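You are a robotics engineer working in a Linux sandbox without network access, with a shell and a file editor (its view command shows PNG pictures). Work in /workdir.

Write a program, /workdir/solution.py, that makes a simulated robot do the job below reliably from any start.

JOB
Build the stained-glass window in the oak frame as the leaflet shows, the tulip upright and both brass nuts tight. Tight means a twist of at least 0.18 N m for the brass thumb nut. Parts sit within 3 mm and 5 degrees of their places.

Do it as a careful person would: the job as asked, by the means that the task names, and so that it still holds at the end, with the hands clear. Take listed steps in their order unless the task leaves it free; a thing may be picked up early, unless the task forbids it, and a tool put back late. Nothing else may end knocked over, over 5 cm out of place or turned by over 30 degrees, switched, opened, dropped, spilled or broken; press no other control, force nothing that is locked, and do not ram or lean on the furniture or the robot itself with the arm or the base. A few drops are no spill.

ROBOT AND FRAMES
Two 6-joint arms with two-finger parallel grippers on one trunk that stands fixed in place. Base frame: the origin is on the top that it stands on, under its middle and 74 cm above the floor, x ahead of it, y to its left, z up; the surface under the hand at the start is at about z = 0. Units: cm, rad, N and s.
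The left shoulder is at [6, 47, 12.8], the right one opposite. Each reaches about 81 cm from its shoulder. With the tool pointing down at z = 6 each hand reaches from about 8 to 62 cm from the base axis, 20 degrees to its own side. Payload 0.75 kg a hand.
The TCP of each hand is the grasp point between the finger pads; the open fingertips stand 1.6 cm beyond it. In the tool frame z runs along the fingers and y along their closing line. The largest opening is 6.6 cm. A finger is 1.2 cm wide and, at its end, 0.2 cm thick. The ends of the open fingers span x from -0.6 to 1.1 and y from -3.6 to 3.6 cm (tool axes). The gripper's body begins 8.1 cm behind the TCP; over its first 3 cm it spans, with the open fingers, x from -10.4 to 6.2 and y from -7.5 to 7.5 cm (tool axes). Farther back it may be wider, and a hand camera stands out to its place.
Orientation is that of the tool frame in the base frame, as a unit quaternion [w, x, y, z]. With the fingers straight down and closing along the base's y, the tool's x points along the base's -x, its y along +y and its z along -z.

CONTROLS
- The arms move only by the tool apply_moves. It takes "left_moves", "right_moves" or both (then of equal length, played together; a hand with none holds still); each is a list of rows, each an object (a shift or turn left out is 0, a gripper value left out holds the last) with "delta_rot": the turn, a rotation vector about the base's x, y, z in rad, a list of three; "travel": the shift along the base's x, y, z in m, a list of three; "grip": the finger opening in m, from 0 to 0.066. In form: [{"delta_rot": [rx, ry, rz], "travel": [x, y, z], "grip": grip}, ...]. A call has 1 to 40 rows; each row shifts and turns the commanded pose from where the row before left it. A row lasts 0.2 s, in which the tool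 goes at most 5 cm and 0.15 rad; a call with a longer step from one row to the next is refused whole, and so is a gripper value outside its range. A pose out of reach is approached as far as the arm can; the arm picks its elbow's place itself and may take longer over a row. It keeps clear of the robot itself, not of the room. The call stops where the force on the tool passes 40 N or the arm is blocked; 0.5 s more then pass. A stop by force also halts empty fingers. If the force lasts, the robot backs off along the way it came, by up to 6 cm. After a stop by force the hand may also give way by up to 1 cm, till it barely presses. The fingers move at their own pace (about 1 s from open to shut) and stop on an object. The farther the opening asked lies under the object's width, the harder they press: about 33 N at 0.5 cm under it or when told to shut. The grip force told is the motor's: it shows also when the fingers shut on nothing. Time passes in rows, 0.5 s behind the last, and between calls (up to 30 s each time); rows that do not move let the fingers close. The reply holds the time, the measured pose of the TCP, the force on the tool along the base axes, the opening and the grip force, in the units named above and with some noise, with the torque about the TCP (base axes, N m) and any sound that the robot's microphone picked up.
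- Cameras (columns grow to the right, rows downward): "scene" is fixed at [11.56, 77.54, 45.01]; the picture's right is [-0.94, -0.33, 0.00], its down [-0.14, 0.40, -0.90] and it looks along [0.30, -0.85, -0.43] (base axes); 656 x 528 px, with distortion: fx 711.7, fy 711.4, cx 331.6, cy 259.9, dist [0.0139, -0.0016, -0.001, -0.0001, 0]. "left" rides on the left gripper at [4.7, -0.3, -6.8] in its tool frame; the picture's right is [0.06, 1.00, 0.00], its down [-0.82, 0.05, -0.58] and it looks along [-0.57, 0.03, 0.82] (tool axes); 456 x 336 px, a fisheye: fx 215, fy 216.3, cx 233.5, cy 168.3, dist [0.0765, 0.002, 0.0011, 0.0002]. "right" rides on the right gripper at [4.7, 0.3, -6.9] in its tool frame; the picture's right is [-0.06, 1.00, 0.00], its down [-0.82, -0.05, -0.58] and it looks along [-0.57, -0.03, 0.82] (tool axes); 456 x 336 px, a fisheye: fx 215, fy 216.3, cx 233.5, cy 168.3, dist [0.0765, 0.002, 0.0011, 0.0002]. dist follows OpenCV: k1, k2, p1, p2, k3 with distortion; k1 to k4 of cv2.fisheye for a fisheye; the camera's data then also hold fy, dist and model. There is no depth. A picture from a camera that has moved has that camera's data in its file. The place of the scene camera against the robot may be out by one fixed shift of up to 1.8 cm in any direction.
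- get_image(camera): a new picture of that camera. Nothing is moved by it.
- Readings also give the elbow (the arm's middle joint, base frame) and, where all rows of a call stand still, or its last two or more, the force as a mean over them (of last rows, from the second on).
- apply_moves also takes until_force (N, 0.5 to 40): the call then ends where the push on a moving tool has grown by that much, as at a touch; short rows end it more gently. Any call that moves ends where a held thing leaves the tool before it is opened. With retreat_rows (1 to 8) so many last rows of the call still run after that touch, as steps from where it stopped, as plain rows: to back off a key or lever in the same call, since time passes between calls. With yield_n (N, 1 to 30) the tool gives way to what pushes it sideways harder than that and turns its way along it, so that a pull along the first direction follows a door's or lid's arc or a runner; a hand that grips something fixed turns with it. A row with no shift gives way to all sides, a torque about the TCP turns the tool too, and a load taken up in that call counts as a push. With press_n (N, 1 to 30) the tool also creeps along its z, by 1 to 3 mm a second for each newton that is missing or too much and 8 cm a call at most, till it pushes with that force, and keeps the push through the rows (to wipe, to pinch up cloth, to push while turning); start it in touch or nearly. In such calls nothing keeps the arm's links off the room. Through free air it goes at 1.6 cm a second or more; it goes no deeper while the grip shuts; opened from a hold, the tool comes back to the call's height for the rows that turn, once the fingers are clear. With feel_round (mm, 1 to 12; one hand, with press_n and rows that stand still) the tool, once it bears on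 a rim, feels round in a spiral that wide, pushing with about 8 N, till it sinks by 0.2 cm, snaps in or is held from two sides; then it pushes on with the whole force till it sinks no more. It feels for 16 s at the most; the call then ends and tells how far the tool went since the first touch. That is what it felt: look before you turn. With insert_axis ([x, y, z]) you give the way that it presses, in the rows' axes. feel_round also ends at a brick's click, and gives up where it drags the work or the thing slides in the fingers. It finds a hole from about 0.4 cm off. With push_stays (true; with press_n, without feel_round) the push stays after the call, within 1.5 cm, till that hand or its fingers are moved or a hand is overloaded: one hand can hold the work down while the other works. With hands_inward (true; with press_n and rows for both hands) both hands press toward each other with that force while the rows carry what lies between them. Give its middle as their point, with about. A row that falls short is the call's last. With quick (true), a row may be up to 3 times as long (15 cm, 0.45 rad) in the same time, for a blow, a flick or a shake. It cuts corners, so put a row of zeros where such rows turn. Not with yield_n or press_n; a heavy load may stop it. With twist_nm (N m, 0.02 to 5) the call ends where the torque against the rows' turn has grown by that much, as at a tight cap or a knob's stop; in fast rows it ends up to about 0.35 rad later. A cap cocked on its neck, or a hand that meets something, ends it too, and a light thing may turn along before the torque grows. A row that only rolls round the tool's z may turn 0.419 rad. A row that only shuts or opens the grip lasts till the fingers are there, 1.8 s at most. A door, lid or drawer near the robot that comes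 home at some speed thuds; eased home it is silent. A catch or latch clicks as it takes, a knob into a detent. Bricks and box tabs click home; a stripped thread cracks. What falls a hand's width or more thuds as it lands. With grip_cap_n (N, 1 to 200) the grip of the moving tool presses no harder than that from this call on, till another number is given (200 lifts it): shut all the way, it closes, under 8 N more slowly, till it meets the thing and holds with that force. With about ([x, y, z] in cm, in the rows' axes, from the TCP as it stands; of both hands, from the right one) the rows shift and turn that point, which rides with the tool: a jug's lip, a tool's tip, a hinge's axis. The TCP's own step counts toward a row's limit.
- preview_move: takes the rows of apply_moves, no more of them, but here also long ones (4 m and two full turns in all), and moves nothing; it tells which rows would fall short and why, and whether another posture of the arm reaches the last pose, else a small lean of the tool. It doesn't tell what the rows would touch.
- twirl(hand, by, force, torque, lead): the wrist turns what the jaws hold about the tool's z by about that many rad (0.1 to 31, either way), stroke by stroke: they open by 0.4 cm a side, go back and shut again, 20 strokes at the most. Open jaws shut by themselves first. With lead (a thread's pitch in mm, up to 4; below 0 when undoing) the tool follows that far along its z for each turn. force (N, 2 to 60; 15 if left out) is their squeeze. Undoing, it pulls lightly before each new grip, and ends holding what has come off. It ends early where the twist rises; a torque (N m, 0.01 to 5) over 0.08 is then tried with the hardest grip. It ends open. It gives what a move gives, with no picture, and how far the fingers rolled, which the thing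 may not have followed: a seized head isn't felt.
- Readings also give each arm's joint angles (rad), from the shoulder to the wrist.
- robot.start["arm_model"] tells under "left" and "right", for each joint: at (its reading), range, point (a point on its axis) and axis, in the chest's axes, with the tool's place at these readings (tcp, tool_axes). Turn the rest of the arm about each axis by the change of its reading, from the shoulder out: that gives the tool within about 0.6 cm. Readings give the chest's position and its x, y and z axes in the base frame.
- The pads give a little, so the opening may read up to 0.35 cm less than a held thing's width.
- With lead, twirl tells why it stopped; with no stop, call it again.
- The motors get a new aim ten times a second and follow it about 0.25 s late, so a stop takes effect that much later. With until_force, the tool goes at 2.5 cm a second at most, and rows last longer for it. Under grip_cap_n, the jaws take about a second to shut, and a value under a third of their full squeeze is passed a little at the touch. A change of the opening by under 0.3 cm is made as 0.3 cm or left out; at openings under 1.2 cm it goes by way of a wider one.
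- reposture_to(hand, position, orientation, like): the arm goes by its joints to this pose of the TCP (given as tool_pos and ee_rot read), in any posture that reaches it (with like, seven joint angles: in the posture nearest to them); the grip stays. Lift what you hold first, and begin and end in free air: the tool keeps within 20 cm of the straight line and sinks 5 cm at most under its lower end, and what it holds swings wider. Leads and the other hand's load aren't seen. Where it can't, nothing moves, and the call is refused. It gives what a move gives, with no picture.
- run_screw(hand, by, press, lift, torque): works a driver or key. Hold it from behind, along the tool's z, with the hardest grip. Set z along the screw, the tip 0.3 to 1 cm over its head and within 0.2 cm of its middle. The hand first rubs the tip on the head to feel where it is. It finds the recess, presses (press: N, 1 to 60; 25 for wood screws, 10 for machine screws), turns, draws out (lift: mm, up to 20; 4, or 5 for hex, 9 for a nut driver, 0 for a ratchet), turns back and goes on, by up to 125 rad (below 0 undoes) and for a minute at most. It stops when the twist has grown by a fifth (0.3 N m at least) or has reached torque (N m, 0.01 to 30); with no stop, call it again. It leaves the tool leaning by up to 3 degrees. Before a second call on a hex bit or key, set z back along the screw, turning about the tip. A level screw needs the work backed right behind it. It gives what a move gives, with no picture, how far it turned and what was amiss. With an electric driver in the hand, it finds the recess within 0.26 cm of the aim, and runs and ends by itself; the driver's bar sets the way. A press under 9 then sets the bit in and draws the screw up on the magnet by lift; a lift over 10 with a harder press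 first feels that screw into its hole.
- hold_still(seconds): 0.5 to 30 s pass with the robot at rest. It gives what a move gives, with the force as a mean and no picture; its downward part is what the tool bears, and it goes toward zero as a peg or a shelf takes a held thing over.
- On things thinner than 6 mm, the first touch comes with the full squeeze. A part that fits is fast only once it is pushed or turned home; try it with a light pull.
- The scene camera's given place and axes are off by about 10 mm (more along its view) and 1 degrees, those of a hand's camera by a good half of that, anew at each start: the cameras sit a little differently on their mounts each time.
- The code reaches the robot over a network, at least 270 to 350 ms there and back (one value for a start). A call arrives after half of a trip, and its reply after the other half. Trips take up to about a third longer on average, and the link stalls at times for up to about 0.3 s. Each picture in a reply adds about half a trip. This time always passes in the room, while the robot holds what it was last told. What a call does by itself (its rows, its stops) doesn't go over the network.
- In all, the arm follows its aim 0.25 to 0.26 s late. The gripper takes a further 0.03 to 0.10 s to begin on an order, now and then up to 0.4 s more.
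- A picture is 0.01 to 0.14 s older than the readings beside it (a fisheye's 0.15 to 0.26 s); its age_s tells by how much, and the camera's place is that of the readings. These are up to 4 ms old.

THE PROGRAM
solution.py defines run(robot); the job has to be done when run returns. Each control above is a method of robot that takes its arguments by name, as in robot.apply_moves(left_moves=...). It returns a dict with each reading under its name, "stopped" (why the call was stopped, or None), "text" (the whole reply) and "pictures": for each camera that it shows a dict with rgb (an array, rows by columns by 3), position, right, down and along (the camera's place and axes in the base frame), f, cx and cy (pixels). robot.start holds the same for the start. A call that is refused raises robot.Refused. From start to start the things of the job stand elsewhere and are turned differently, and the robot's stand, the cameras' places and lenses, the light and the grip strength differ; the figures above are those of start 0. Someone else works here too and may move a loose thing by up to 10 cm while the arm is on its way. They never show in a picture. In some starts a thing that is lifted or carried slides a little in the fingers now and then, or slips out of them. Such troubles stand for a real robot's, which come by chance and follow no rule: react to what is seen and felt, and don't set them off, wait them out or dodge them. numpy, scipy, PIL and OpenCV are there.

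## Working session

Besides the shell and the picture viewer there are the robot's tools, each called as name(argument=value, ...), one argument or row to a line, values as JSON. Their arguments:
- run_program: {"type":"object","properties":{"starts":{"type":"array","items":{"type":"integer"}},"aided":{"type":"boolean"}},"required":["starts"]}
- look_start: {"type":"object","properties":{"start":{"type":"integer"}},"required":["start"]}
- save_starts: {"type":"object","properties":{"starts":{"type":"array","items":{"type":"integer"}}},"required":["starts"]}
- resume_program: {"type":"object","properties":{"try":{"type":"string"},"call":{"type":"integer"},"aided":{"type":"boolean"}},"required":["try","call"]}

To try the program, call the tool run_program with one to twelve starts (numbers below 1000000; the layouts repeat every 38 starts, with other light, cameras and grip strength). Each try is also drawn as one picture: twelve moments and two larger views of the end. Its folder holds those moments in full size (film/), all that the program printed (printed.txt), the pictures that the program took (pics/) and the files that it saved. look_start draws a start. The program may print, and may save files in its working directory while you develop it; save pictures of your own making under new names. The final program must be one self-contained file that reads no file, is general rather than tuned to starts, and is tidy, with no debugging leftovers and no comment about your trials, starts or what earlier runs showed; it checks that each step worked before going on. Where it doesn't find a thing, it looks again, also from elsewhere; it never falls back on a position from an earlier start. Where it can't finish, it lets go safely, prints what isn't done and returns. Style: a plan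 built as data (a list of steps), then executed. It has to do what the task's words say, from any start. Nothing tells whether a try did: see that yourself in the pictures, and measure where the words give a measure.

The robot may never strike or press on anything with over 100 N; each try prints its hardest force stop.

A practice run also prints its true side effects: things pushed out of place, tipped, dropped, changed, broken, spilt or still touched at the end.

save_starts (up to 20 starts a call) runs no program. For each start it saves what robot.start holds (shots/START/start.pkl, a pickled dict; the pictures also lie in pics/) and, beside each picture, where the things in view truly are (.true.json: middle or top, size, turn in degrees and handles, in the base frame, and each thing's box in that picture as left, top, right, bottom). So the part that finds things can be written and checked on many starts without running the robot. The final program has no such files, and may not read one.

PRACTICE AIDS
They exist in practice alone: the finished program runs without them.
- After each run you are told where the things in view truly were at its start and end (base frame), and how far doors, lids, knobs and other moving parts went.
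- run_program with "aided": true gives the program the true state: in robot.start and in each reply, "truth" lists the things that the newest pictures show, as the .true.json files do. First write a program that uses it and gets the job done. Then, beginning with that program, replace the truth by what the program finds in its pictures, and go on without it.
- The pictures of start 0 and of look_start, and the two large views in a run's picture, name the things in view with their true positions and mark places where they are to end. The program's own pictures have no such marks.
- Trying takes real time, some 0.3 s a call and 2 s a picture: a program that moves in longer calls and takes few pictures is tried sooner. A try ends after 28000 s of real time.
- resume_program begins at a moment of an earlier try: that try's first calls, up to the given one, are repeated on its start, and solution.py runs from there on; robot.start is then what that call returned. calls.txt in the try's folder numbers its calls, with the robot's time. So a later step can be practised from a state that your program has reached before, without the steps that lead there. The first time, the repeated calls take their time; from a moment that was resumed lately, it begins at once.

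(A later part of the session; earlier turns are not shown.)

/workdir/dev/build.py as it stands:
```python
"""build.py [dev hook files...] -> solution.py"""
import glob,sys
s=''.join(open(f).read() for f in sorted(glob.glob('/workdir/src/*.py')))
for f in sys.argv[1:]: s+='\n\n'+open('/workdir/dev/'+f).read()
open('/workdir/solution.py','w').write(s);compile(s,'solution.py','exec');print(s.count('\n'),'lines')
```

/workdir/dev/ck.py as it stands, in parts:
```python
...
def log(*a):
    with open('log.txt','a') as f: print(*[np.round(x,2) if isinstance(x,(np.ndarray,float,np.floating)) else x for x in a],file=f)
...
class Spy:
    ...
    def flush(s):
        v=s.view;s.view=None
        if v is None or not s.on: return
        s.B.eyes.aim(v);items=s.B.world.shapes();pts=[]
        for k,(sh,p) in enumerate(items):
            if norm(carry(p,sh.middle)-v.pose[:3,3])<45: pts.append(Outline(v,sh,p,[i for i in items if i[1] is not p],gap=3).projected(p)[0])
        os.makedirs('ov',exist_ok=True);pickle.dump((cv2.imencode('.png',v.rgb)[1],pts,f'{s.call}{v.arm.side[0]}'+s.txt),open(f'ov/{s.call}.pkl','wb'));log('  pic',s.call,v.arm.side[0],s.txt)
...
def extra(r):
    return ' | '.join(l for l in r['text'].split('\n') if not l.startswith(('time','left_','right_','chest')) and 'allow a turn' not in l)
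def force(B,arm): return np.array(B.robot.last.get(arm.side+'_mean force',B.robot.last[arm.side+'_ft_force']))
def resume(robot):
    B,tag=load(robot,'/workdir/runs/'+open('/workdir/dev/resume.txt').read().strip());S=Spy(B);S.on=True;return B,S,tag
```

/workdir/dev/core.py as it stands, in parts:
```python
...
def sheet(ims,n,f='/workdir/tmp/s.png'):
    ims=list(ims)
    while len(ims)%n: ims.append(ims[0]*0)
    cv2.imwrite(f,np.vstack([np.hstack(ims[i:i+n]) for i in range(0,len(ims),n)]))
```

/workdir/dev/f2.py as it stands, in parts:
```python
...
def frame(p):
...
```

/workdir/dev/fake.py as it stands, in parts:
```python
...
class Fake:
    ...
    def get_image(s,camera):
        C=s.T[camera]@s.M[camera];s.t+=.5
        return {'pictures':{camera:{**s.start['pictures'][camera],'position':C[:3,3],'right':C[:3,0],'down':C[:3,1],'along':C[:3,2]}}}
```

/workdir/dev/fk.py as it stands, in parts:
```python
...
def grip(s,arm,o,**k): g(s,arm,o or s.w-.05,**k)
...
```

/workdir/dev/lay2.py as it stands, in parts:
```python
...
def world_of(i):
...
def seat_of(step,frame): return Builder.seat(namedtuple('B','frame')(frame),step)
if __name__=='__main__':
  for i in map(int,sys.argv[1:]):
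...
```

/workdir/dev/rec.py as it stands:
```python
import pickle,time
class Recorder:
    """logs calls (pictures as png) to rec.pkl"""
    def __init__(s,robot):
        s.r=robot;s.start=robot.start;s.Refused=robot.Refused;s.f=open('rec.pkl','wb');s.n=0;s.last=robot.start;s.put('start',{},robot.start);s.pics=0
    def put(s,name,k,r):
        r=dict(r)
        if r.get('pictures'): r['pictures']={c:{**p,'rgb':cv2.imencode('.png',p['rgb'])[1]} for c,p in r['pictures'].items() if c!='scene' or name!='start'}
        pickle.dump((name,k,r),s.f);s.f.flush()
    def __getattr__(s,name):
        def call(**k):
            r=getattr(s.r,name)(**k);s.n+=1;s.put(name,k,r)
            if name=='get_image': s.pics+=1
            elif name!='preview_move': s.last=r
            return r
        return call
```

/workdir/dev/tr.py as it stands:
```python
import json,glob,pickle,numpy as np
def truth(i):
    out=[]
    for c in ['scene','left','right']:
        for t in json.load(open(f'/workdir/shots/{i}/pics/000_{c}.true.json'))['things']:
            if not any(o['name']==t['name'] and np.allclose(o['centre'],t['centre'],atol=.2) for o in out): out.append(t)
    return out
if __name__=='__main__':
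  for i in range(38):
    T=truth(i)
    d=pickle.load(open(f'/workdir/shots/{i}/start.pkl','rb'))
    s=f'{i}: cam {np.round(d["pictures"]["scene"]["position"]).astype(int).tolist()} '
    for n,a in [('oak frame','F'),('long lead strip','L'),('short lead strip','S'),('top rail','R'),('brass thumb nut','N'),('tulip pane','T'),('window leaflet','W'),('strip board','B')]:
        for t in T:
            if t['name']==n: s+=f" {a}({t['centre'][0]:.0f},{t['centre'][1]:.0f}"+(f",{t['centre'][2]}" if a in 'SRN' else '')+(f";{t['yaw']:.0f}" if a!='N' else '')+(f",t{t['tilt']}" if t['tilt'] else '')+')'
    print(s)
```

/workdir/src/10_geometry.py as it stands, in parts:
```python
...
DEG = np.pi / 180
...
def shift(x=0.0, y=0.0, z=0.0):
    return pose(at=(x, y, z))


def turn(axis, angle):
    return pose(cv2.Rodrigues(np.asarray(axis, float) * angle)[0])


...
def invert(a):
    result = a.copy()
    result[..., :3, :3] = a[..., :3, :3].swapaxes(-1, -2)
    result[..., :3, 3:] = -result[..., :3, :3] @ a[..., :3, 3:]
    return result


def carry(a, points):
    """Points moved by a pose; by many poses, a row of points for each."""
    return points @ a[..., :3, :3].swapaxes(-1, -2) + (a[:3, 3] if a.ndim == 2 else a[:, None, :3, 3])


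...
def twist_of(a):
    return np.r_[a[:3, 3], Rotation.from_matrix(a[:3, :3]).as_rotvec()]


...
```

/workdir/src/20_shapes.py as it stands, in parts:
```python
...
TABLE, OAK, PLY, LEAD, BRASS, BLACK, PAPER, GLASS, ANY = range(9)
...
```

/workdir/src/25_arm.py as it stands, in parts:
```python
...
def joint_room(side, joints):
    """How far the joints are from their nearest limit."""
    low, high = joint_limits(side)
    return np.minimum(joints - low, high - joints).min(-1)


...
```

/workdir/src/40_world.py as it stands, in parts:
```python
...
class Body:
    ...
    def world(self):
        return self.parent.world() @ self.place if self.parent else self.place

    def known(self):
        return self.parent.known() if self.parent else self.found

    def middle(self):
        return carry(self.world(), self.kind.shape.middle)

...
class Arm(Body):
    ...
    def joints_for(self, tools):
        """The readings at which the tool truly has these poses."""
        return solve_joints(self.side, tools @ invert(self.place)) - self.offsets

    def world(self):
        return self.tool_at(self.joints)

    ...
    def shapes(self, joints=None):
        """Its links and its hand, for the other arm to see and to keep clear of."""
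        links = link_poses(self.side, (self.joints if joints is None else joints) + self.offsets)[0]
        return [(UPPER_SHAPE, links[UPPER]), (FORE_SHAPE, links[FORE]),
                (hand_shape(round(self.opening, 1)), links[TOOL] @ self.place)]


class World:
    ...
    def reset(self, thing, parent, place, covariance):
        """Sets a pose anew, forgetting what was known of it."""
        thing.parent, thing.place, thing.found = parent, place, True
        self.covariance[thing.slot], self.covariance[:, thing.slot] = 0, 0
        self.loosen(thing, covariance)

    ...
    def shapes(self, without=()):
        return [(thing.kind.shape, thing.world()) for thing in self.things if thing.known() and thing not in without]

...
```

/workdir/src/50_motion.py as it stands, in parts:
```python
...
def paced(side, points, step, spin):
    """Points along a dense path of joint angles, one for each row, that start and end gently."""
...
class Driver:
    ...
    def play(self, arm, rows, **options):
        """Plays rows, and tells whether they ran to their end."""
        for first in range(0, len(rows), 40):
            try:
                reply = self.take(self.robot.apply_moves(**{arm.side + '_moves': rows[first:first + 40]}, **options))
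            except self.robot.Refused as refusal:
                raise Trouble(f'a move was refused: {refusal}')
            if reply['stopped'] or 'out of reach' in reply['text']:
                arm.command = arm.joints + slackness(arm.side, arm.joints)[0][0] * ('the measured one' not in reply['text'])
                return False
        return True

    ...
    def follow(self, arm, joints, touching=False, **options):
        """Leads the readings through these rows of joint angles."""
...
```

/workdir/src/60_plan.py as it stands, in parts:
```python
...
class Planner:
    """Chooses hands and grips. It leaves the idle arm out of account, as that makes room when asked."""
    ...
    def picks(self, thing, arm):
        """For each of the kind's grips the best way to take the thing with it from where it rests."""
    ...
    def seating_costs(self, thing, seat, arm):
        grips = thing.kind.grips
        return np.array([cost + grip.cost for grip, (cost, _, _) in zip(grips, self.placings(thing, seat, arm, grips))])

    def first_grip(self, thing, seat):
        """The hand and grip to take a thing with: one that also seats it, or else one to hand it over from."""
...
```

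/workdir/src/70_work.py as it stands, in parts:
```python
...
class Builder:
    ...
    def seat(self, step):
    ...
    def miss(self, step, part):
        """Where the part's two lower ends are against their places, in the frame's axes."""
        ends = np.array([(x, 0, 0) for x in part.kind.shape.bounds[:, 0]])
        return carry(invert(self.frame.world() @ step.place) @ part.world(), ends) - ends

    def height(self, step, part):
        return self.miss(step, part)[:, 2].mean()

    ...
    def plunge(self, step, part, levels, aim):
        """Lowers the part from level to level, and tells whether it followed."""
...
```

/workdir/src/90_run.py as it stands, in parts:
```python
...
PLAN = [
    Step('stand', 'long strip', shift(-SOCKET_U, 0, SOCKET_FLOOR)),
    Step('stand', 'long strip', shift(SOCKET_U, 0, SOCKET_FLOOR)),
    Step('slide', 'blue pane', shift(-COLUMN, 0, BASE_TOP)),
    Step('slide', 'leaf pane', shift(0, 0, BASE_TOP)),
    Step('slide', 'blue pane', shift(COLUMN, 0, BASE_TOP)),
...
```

```bash
cd /workdir && grep -v "pic " runs/015_start0/log.txt | cut -c1-150
```

```text
held top rail right 2.31 [-0.04  0.01  0.05 -0.   -0.    0.  ]
CK 475 (11, 'held') t=1252 cpu=2
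over 0.0 True entry 2.62 lean 20.56
CK 478 (11, 'over') t=1268 cpu=3
    move  16 0.23 [0.1 0.1] z [3.11 2.93] F [ 9.   11.25  4.27] M [-0.19  0.13  0.03] 
    move  19 0.01 [-0.01  0.02] z [2.7  2.57] F [ 9.44 12.05  4.35] M [-0.23  0.09  0.03] 
    touch 20 0.01 [-0.02 -0.  ] z [1.96 1.93] F [ 9.38 11.94  3.93] M [-0.13  0.13  0.01] 
    touch 21 -0.01 [-0.   -0.04] z [1.36 1.33] F [ 9.11 11.62  3.41] M [-0.18  0.09  0.  ] 
    move  22 -0.04 [ 0.   -0.01] z [0.31 0.21] F [ 8.87 11.54  2.79] M [-0.2   0.1   0.05] 
placed [ 0.05  0.07  0.09 -0.66  0.07 -0.06] ([36.8, -0.3, 19.8], 88.0, 0, [18.8, 20.7])
CK 490 12 t=1285 cpu=4
held brass nut right 2.31 [-0.15 -0.09 -0.07 -0.01  0.01 -0.  ]
CK 502 (12, 'held') t=1314 cpu=5
over 0.0 True entry 1.22 lean 10.58
CK 506 (12, 'over') t=1336 cpu=5
    move  44 0.09 [-0.11 -0.1 ] z [1.77 1.77] F [6.49 8.61 2.53] M [ 0.02 -0.05 -0.01] 
    move  47 -0.08 [-0.06 -0.07] z [1.39 1.39] F [ 8.72 11.27  4.93] M [-0.2   0.08 -0.03] 
    move  48 -0.03 [0.11 0.13] z [1.4  1.39] F [ 9.19 11.98  4.64] M [-0.21  0.03 -0.04] 
    move  49 0.2 [0.06 0.06] z [1.53 1.52] F [ 8.96 12.19  4.88] M [-0.17  0.12 -0.01] 
    move  50 -0.09 [0.01 0.01] z [1.57 1.57] F [ 9.35 12.18  4.9 ] M [-0.2   0.1  -0.02] 
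    touch 51 -0.01 [-0.05 -0.06] z [1.09 1.09] F [2.42 2.75 2.28] M [-0.04  0.02 -0.04] 
CK 514 (12, 'on') t=1354 cpu=6
    touch 52 -0.05 [-0.06 -0.06] z [0.83 0.82] F [10.02 12.75  5.52] M [-0.14  0.3  -0.03] 
    seen 54 0.0 [0.04 0.04] z [0.8  0.77] F [10.02 12.75  5.52] M [-0.14  0.3  -0.03] 
    touch 55 -0.03 [-0.08 -0.07] z [0.8  0.79] F [8.38 9.87 5.2 ] M [-0.23  0.15 -0.11] 
    seen 57 0.01 [0.03 0.05] z [0.79 0.77] F [8.38 9.87 5.2 ] M [-0.23  0.15 -0.11] 
    touch 58 -0.03 [-0.09 -0.08] z [0.78 0.8 ] F [8.21 9.98 6.49] M [-0.25  0.19 -0.05] 
    seen 60 0.01 [0.03 0.04] z [0.79 0.78] F [8.21 9.98 6.49] M [-0.25  0.19 -0.05] 
```

View /workdir/runs/015_start0/film.png

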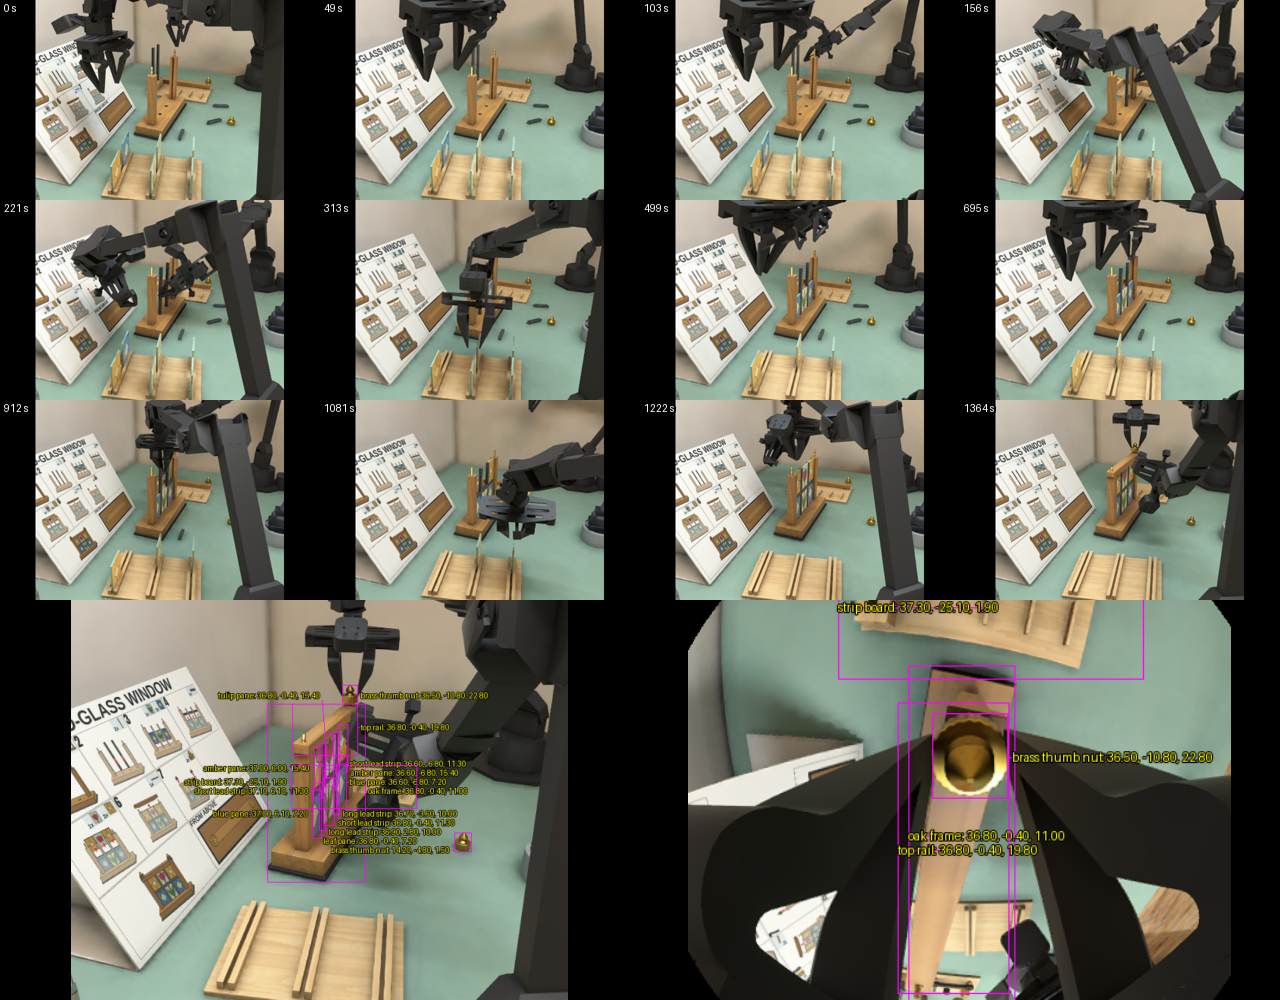

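```bash
cd /workdir && wc -l runs/015_start0/calls.txt; cat > dev/h_5.py <<'EOF'
def run(robot):
    robot=Recorder(robot);B,S,(k,_)=resume(robot);D=B.driver;step=PLAN[k];arm=[a for a in B.world.arms if a.load][0];part=arm.load;seat=B.seat(step);B.watching=True
    def st(tag): m=B.miss(step,part);log(tag,robot.n,m[:,0].mean(),m[:,1].mean(),'z',m[:,2].mean(),'F',force(B,arm),'M',np.array(robot.last[arm.side+'_wrist_torque']),arm.opening,extra(robot.last))
    def tr():
        r=robot.r.get_image(camera='scene');robot.n+=1;log('  truth',[(t['centre'],t['yaw'],t['tilt'],t['foot_top_z']) for t in r['truth'] if ('nut' in t['name'] and t['centre'][2]>9) or 'oak' in t['name']])
    B.plunge(step,part,[.6],(0,0));st('on');tr()
    def tools(angles,h): return np.array([B.frame.world()@step.place@shift(z=h)@turn(Z,a)@invert(part.place) for a in angles])
    A=np.arange(-180,181,10)*DEG;ok=joint_room(arm.side,arm.joints_for(tools(A,.7)))>.05;log(''.join('01'[int(o)] for o in ok),arm.joints_for(tools(A,.7))[::4,5])
    lo=hi=18
    while lo>0 and ok[lo-1] and hi-lo<9: lo-=1
    while hi<36 and ok[hi+1] and hi-lo<18: hi+=1
    a0,a1=A[hi],A[lo];log(a0,a1);h=.75;at=0
    for i in range(14):
        D.grip(arm,3.6);D.follow(arm,paced(arm.side,arm.joints_for(tools(np.linspace(at,a0,20),h)),1.5,.14));st(' back')
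        D.grip(arm,0);st(' shut')
        D.follow(arm,paced(arm.side,arm.joints_for(tools(np.linspace(a0,a1,20),h-.05)),1.5,.12),touching=True,twist_nm=.3);st(' turn');tr()
        at=twist_of(invert(B.frame.world()@step.place)@part.world())[5]
        h=B.height(step,part)
    S.flush()
EOF
echo 015_start0/ck_514.pkl > dev/resume.txt; python3 dev/build.py rec.py ck.py h_5.py
```

```text
523 runs/015_start0/calls.txt
1944 lines
```

resume_program(
  try="015_start0",
  call=514,
  aided=true,
)

```text
start 0: the program ran to its end; ended at 1609 s after 72 calls; force stops 0; side effects: wh ll nut0 is still touched; picture: runs/016_start0/film.png
truly, at the start (base frame, cm): oak frame middle [36.8, -0.4, 11.0], turned -92.0 degrees; long lead strip middle [47.7, -19.9, 10.0], turned -90.0 degrees; long lead strip middle [47.7, -25.8, 10.0], turned -90.0 degrees; short lead strip middle [28.1, 8.2, 0.6], turned 92.0 degrees; short lead strip middle [19.1, -16.3, 0.6], turned -165.0 degrees; short lead strip middle [19.7, -3.6, 0.6], turned 44.0 degrees; blue pane middle [38.2, 26.2, 4.6], turned -79.0 degrees; leaf pane middle [28.3, 33.1, 4.6], turned -79.0 degrees; blue pane middle [20.0, 31.6, 4.6], turned -79.0 degrees; amber pane middle [29.9, 24.7, 4.6], turned -79.0 degrees; tulip pane middle [21.5, 23.1, 4.6], turned -79.0 degrees; amber pane middle [36.7, 34.7, 4.6], turned -79.0 degrees; top rail middle [37.4, -31.0, 1.8], turned 0.0 degrees; brass thumb nut middle [27.7, -39.6, 1.5], turned 78.0 degrees; brass thumb nut middle [14.2, -4.8, 1.5], turned 6.0 degrees; window leaflet middle [57.4, 17.5, 13.3], turned -88.0 degrees
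truly, at the end (base frame, cm): oak frame middle [36.7, -0.4, 11.0], turned -92.0 degrees; long lead strip middle [36.9, 2.8, 10.0], turned -93.0 degrees; long lead strip middle [36.6, -3.6, 10.0], turned -93.0 degrees; short lead strip middle [37.0, 6.0, 11.3], turned 88.0 degrees; short lead strip middle [36.4, -6.8, 11.3], turned -92.0 degrees; short lead strip middle [36.7, -0.4, 11.3], turned 87.0 degrees; blue pane middle [36.4, -6.9, 7.2], turned -92.0 degrees; leaf pane middle [36.7, -0.4, 7.2], turned 87.0 degrees; blue pane middle [37.0, 6.0, 7.2], turned 87.0 degrees; amber pane middle [37.0, 6.0, 15.4], turned -92.0 degrees; tulip pane middle [36.7, -0.4, 15.4], turned -92.0 degrees; amber pane middle [36.4, -6.8, 15.4], turned 88.0 degrees; top rail middle [36.7, -0.4, 19.8], turned 87.0 degrees; brass thumb nut middle [36.3, -10.8, 22.2], turned -175.0 degrees; brass thumb nut middle [14.2, -4.8, 1.5], turned 6.0 degrees; strip board middle [37.3, -25.1, 1.9], turned -90.0 degrees
```

```bash
cd /workdir && grep -v "pic " runs/016_start0/log.txt | cut -c1-190
```

```text
on 1 -0.05 -0.05 z 0.82 F [ 6.1   7.16 -0.73] M [ 0.   -0.07 -0.01] 2.31 
  truth [([36.8, -0.4, 11.0], -92.0, 0, [0.0, 21.9]), ([36.4, -10.8, 22.8], -144.0, 0, [21.3, 24.3])]
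1111111111111111111111111111110011111 [ 2.11  1.42  0.76  0.07 -0.62 -1.29 -1.96 -2.68  2.84  2.11]
1.57 -1.57
 back 4 0.07 0.11 z 0.77 F [5.62 7.97 3.15] M [-0.07  0.17  0.02] 3.6 
 shut 5 0.06 0.11 z 0.79 F [3.56 4.7  0.36] M [ 0.03 -0.16 -0.04] 2.35 
 turn 6 0.14 -0.18 z 0.71 F [13.   14.05  6.24] M [-0.29  0.09 -0.01] 2.35 
  truth [([36.8, -0.4, 11.0], -92.0, 0, [0.0, 21.9]), ([36.5, -10.8, 22.8], 36.0, 0, [21.3, 24.3])]
 back 9 0.12 0.03 z 0.61 F [6.2  8.45 3.11] M [-0.05  0.15  0.01] 3.64 
 shut 10 0.09 0.02 z 0.62 F [4.35 5.36 0.59] M [-0.05 -0.01 -0.02] 2.35 
 turn 11 0.11 -0.12 z 0.57 F [11.98 13.14  4.64] M [-0.05  0.01  0.01] 2.31 
  truth [([36.8, -0.4, 11.0], -92.0, 0, [0.0, 21.9]), ([36.5, -10.8, 22.7], -144.0, 0, [21.2, 24.2])]
 back 14 0.02 -0.01 z 0.58 F [5.75 8.2  3.53] M [-0.15  0.09 -0.04] 3.6 
 shut 15 0.08 -0.01 z 0.6 F [6.67 8.91 2.64] M [-0.16  0.2   0.  ] 2.31 
 turn 16 0.09 -0.02 z 0.58 F [ 9.88 11.33  3.91] M [-0.09  0.    0.04] 2.31 
  truth [([36.8, -0.4, 11.0], -92.0, 0, [0.0, 21.9]), ([36.4, -10.8, 22.7], 36.0, 0, [21.2, 24.2])]
 back 19 0.03 0.02 z 0.52 F [5.92 7.69 3.3 ] M [-0.18  0.05 -0.06] 3.6 
 shut 20 0.08 0.06 z 0.54 F [5.16 6.59 0.63] M [-0.15  0.06 -0.04] 2.31 
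 turn 21 0.06 0.05 z 0.48 F [ 9.07 10.53  1.58] M [-0.1   0.13  0.05] 2.31 
  truth [([36.8, -0.4, 11.0], -92.0, 0, [0.0, 21.9]), ([36.4, -10.8, 22.6], -143.0, 0, [21.1, 24.1])]
 back 24 -0.0 0.03 z 0.49 F [6.29 8.34 3.38] M [-0.1   0.17 -0.02] 3.6 
 shut 25 0.08 0.1 z 0.52 F [4.2  6.06 0.54] M [-0.05  0.01 -0.02] 2.31 
 turn 26 0.06 0.03 z 0.45 F [ 7.42  8.47 -0.04] M [-0.04  0.02  0.03] 2.31 
  truth [([36.8, -0.4, 11.0], -92.0, 0, [0.0, 21.9]), ([36.4, -10.8, 22.6], 36.0, 0, [21.1, 24.1])]
 back 29 0.01 0.04 z 0.44 F [4.74 6.23 1.65] M [ 0.16 -0.12  0.01] 3.6 
 shut 30 0.07 0.09 z 0.45 F [ 3.37  4.98 -0.32] M [-0.09  0.02 -0.03] 2.31 
 turn 31 0.08 0.01 z 0.38 F [10.9  11.91  5.78] M [-0.27  0.18  0.07] 2.31 
  truth [([36.8, -0.4, 11.0], -92.0, 0, [0.0, 21.9]), ([36.4, -10.8, 22.5], -144.0, 0, [21.0, 24.0])]
 back 34 0.01 -0.05 z 0.48 F [4.72 6.72 2.02] M [-0.06 -0.04 -0.03] 3.6 
 shut 35 0.09 0.02 z 0.47 F [5.74 7.73 1.74] M [-0.27  0.08 -0.06] 2.31 
 turn 36 0.06 0.07 z 0.41 F [10.88 12.65  6.63] M [-0.3   0.16  0.04] 2.31 
  truth [([36.8, -0.4, 11.0], -92.0, 0, [0.0, 21.9]), ([36.4, -10.8, 22.5], 36.0, 0, [21.0, 24.0])]
 back 39 0.09 -0.02 z 0.36 F [5.27 7.21 2.31] M [ 0.12 -0.08 -0.01] 3.6 
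 shut 40 0.11 0.0 z 0.37 F [3.64 5.18 0.04] M [-0.12  0.03 -0.04] 2.31 
 turn 41 0.05 0.11 z 0.31 F [11.67 13.49  4.95] M [-0.16 -0.01  0.03] 2.31 
  truth [([36.8, -0.4, 11.0], -92.0, 0, [0.0, 21.9]), ([36.4, -10.8, 22.4], -144.0, 0, [20.9, 23.9])]
 back 44 -0.06 0.03 z 0.23 F [6.  8.4 3.6] M [-0.19  0.06 -0.06] 3.6 
 shut 45 0.07 0.11 z 0.22 F [5.96 8.57 2.41] M [-0.24  0.06 -0.07] 2.35 
 turn 46 0.06 0.02 z 0.16 F [10.42 11.59  4.77] M [-0.43  0.02  0.06] 2.31 
  truth [([36.8, -0.4, 11.0], -92.0, 0, [0.0, 21.9]), ([36.4, -10.8, 22.4], 36.0, 0, [20.9, 23.9])]
 back 49 -0.05 0.07 z 0.06 F [5.97 8.15 3.44] M [-0.15  0.09 -0.06] 3.6 
 shut 50 0.05 0.16 z 0.06 F [5.55 7.66 1.5 ] M [-0.23  0.22 -0.02] 2.35 
 turn 51 0.06 -0.05 z 0.02 F [7.45 8.54 0.39] M [0.03 0.11 0.03] 2.35 
  truth [([36.8, -0.4, 11.0], -92.0, 0, [0.0, 21.9]), ([36.4, -10.8, 22.3], -143.0, 0, [20.8, 23.8])]
 back 54 -0.09 -0.05 z 0.07 F [5.37 7.39 2.58] M [-0.1   0.1  -0.04] 3.64 
 shut 55 0.06 0.1 z 0.06 F [4.16 6.9  0.65] M [-0.07  0.02  0.02] 2.31 
 turn 56 0.06 0.04 z 0.01 F [ 3.96  4.52 -3.15] M [0.02 0.02 0.04] 2.31 
  truth [([36.8, -0.4, 11.0], -92.0, 0, [0.0, 21.9]), ([36.4, -10.8, 22.3], 36.0, 0, [20.8, 23.8])]
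 back 59 0.05 -0.01 z 0.03 F [6.22 8.93 3.31] M [-0.19  0.09 -0.05] 3.6 
 shut 60 0.08 0.03 z 0.04 F [4.36 6.38 0.84] M [-0.11  0.05 -0.04] 2.31 
 turn 61 0.06 0.08 z -0.04 F [10.09 11.15  5.26] M [-0.13  0.22  0.04] 2.31 
  truth [([36.8, -0.4, 11.0], -92.0, 0, [0.0, 21.9]), ([36.4, -10.8, 22.2], -143.0, 0, [20.7, 23.7])]
 back 64 0.02 -0.09 z 0.01 F [6.12 8.34 3.06] M [-0.17  0.06 -0.05] 3.6 
 shut 65 0.09 -0.02 z 0.02 F [4.36 6.44 0.73] M [-0.02 -0.07 -0.03] 2.31 
  STOP 580 stopped in row 7 (right hand): the torque grew by the amount asked; the commanded pose is now the measured one time: 1592.0 left_tool_pos: [28.76, 2.07, 21.28] left_ee_rot: [0.212
 turn 66 0.06 -0.0 z 0.02 F [2.6 3.3 4.8] M [-0.15  0.13 -0.18] 2.31 stopped in row 7 (right hand): the torque grew by the amount asked; the commanded pose is now the measured one
  truth [([36.8, -0.4, 11.0], -92.0, 0, [0.0, 21.9]), ([36.4, -10.8, 22.2], -174.0, 0, [20.7, 23.7])]
 back 69 0.04 0.04 z 0.77 F [6.12 7.97 3.09] M [-0.18  0.08 -0.05] 3.6 
 shut 70 0.07 0.17 z 0.93 F [3.11 4.84 0.57] M [-0.15  0.08 -0.03] 1.29 
 turn 71 0.01 0.2 z 0.87 F [8.17 9.13 7.15] M [-0.18  0.04  0.14] 1.33 
  truth [([36.7, -0.4, 11.0], -92.0, 0, [0.0, 21.9]), ([36.3, -10.8, 22.2], -175.0, 0, [20.7, 23.7])]
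```

```bash
cd /workdir
sed -i "s/ \* ('the measured one' not in reply\['text'\])//" src/50_motion.py
cd dev; cat > lay3.py <<'EOF'
from lay2 import *
for i in map(int,sys.argv[1:]):
    W,S=world_of(i);P=Planner(W);out=[]
    for k,step in enumerate(PLAN):
        seat=seat_of(step,S.frame);c=[t for t in W.things if t.name==step.part and not t.built and t.known()]
        if not c: out.append(f'{k}:unseen');continue
        res=[]
        for th in c:
            pk={a.side[0]:np.array([x.cost for x in P.picks(th,a)]) for a in W.arms};res.append((min(v.min() for v in pk.values()),th,pk))
        _,th,pk=min(res,key=lambda r:r[0]);se={a.side[0]:P.seating_costs(th,seat,a) for a in W.arms}
        f=lambda d:''.join(s for s in d if np.isfinite(d[s]).any())
        direct=any(np.isfinite(pk[s]+se[s]).any() for s in pk)
        if not direct:
            m=th.middle();tag=f'{k}{step.part[0].upper()}:'
            if not f(pk): tag+='NOPICK(%.0f,%.0f,%.1f)'%tuple(m)
            if not f(se): tag+='NOSEAT'
            if f(pk) and f(se):
                try: P.first_grip(th,seat);tag+='h'
                except Trouble: tag+='NOHAND %s>%s(%.0f,%.0f)'%(f(pk),f(se),*m[:2])
            out.append(tag)
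        W.reset(th,S.frame,step.place,np.zeros((6,6)));th.built=True
    F=S.frame.world();print(i,'F(%.0f,%.0f;%.0f)'%(*F[:2,3],np.arctan2(F[1,0],F[0,0])/DEG%180),' '.join(out),flush=True)
EOF
(python3 lay3.py $(seq 0 18) > /tmp/a.txt &  python3 lay3.py $(seq 19 37) > /tmp/b.txt; wait); cat /tmp/a.txt /tmp/b.txt
```

```text
0 F(37,-0;88) 5S:h
1 F(34,-1;90) 4B:h 5S:h
2 F(37,1;121) 
3 F(24,-5;82) 7S:NOPICK(9,-13,0.6)
4 F(33,-3;89) 7S:NOPICK(18,-24,0.5) 13B:NOPICK(46,-0,1.5)
5 F(37,-3;86) 4B:h 7S:NOPICK(50,-1,0.6)
6 F(28,-3;19) 2B:NOHAND l>r(19,31) 3L:h 4B:h 8A:h 9T:h 10A:h
7 F(26,-1;170) 2B:NOHAND l>r(22,31) 8A:h
8 F(29,1;59) 7S:NOPICK(18,-20,0.6)
9 F(43,-17;169) 4B:h 9T:h
10 F(32,-7;91) 4B:h
11 F(34,0;175) 
12 F(20,-5;10) 3L:NOHAND l>r(32,18) 4B:h 6S:NOPICK(46,-11,0.6) 7:unseen 8A:NOHAND lr>r(41,18)
13 F(34,-6;6) 2B:h 3L:h 4B:h 7S:h 8A:h 9T:h 10A:h
14 F(14,-20;43) 8A:NOHAND lr>r(44,7)
15 F(39,-2;84) 5S:h 6S:NOPICK(52,-10,0.6) 7S:NOPICK(14,-11,0.6)
16 F(39,-7;1) 2B:h 4B:h 7S:NOPICK(14,-9,0.6) 8A:h 9T:h
17 F(35,-3;87) 
18 F(29,6;17) 7S:h 11T:h
19 F(43,-13;15) 4B:h 7S:NOPICK(10,-11,0.6) 8A:h 13B:NOHAND l>lr(47,3)
20 F(35,-3;89) 
21 F(19,-9;178) 2B:h 3L:h 4B:h 7S:h 8A:h 9T:h 10A:h 11T:NOPICK(50,-39,1.0)
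22 F(32,2;7) 
23 F(36,-1;91) 5S:h 7S:NOPICK(45,-6,0.6)
24 F(34,1;143) 2B:NOHAND l>l(17,33) 5S:h 6S:h 7S:h 11T:h
25 F(51,-4;6) 2B:NOSEAT 3L:h 4B:h 5S:NOSEAT 8A:NOSEAT 12B:NOHAND r>r(6,-21)
26 F(37,0;98) 7S:NOPICK(26,-30,0.5) 11T:h
27 F(34,0;14) 2B:h 3L:h 4B:h 8A:h 9T:h 10A:h
28 F(26,-4;97) 6S:NOPICK(17,-39,0.6) 7S:NOPICK(32,-26,0.5)
29 F(20,-4;62) 4B:NOHAND l>lr(13,28)
30 F(33,1;82) 7S:h
31 F(24,-6;177) 3L:h 4B:NOHAND l>r(12,22) 7S:h 8A:h 9T:NOHAND l>r(13,14)
32 F(41,-12;1) 4B:h 7S:NOHAND r>r(10,-30) 8A:h 9T:h
33 F(29,-4;23) 2B:h 3L:h 4B:NOHAND l>r(8,24) 7S:NOPICK(30,-18,0.6) 8A:h 9T:NOHAND l>r(12,16) 10A:h
34 F(35,-2;88) 
35 F(31,-2;3) 2B:h 3L:h 4B:h 8A:h
36 F(24,-4;163) 2B:h 3L:h 8A:h 9T:h
37 F(13,0;100) 2B:NOSEAT 3L:h 5S:NOSEAT 8A:NOSEAT 9T:h 11T:NOHAND r>r(37,-12)
```

```bash
cd /workdir/dev; cat > top.py <<'EOF'
from lay2 import *
def top(W,txt,s=4.2):
    im=np.full((int(80*s),int(104*s),3),235,np.uint8);px=lambda p:np.int32(np.c_[(44-p[:,1])*s,(72-p[:,0])*s]*8)
    items=W.room[-3:]+W.shapes();col={OAK:(40,110,180),PLY:(130,190,220),LEAD:(60,60,60),BRASS:(0,190,230),BLACK:(20,20,20),PAPER:(255,255,255),GLASS:(200,120,60)}
    S=[(carry(p,so.corners),so.material) for sh,p in items for so in sh.solids]
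    for c,m in sorted(S,key=lambda e:e[0][:,2].max()):
        h=cv2.convexHull(px(c));cv2.fillConvexPoly(im,h,col[m],cv2.LINE_AA,3);cv2.polylines(im,[h],True,tuple(int(.6*v) for v in col[m]),1,cv2.LINE_AA,3)
    cv2.putText(im,txt,(5,18),0,.6,(0,0,200),2);cv2.rectangle(im,(0,0),im.shape[1::-1],(0,0,0));return im
if __name__=='__main__': sheet([top(world_of(int(i))[0],i) for i in sys.argv[1:]],4)
EOF
python3 top.py 3 4 5 8 12 15 16 19 21 23 25 26 28 33 37 31
```

```text
(no output)
```

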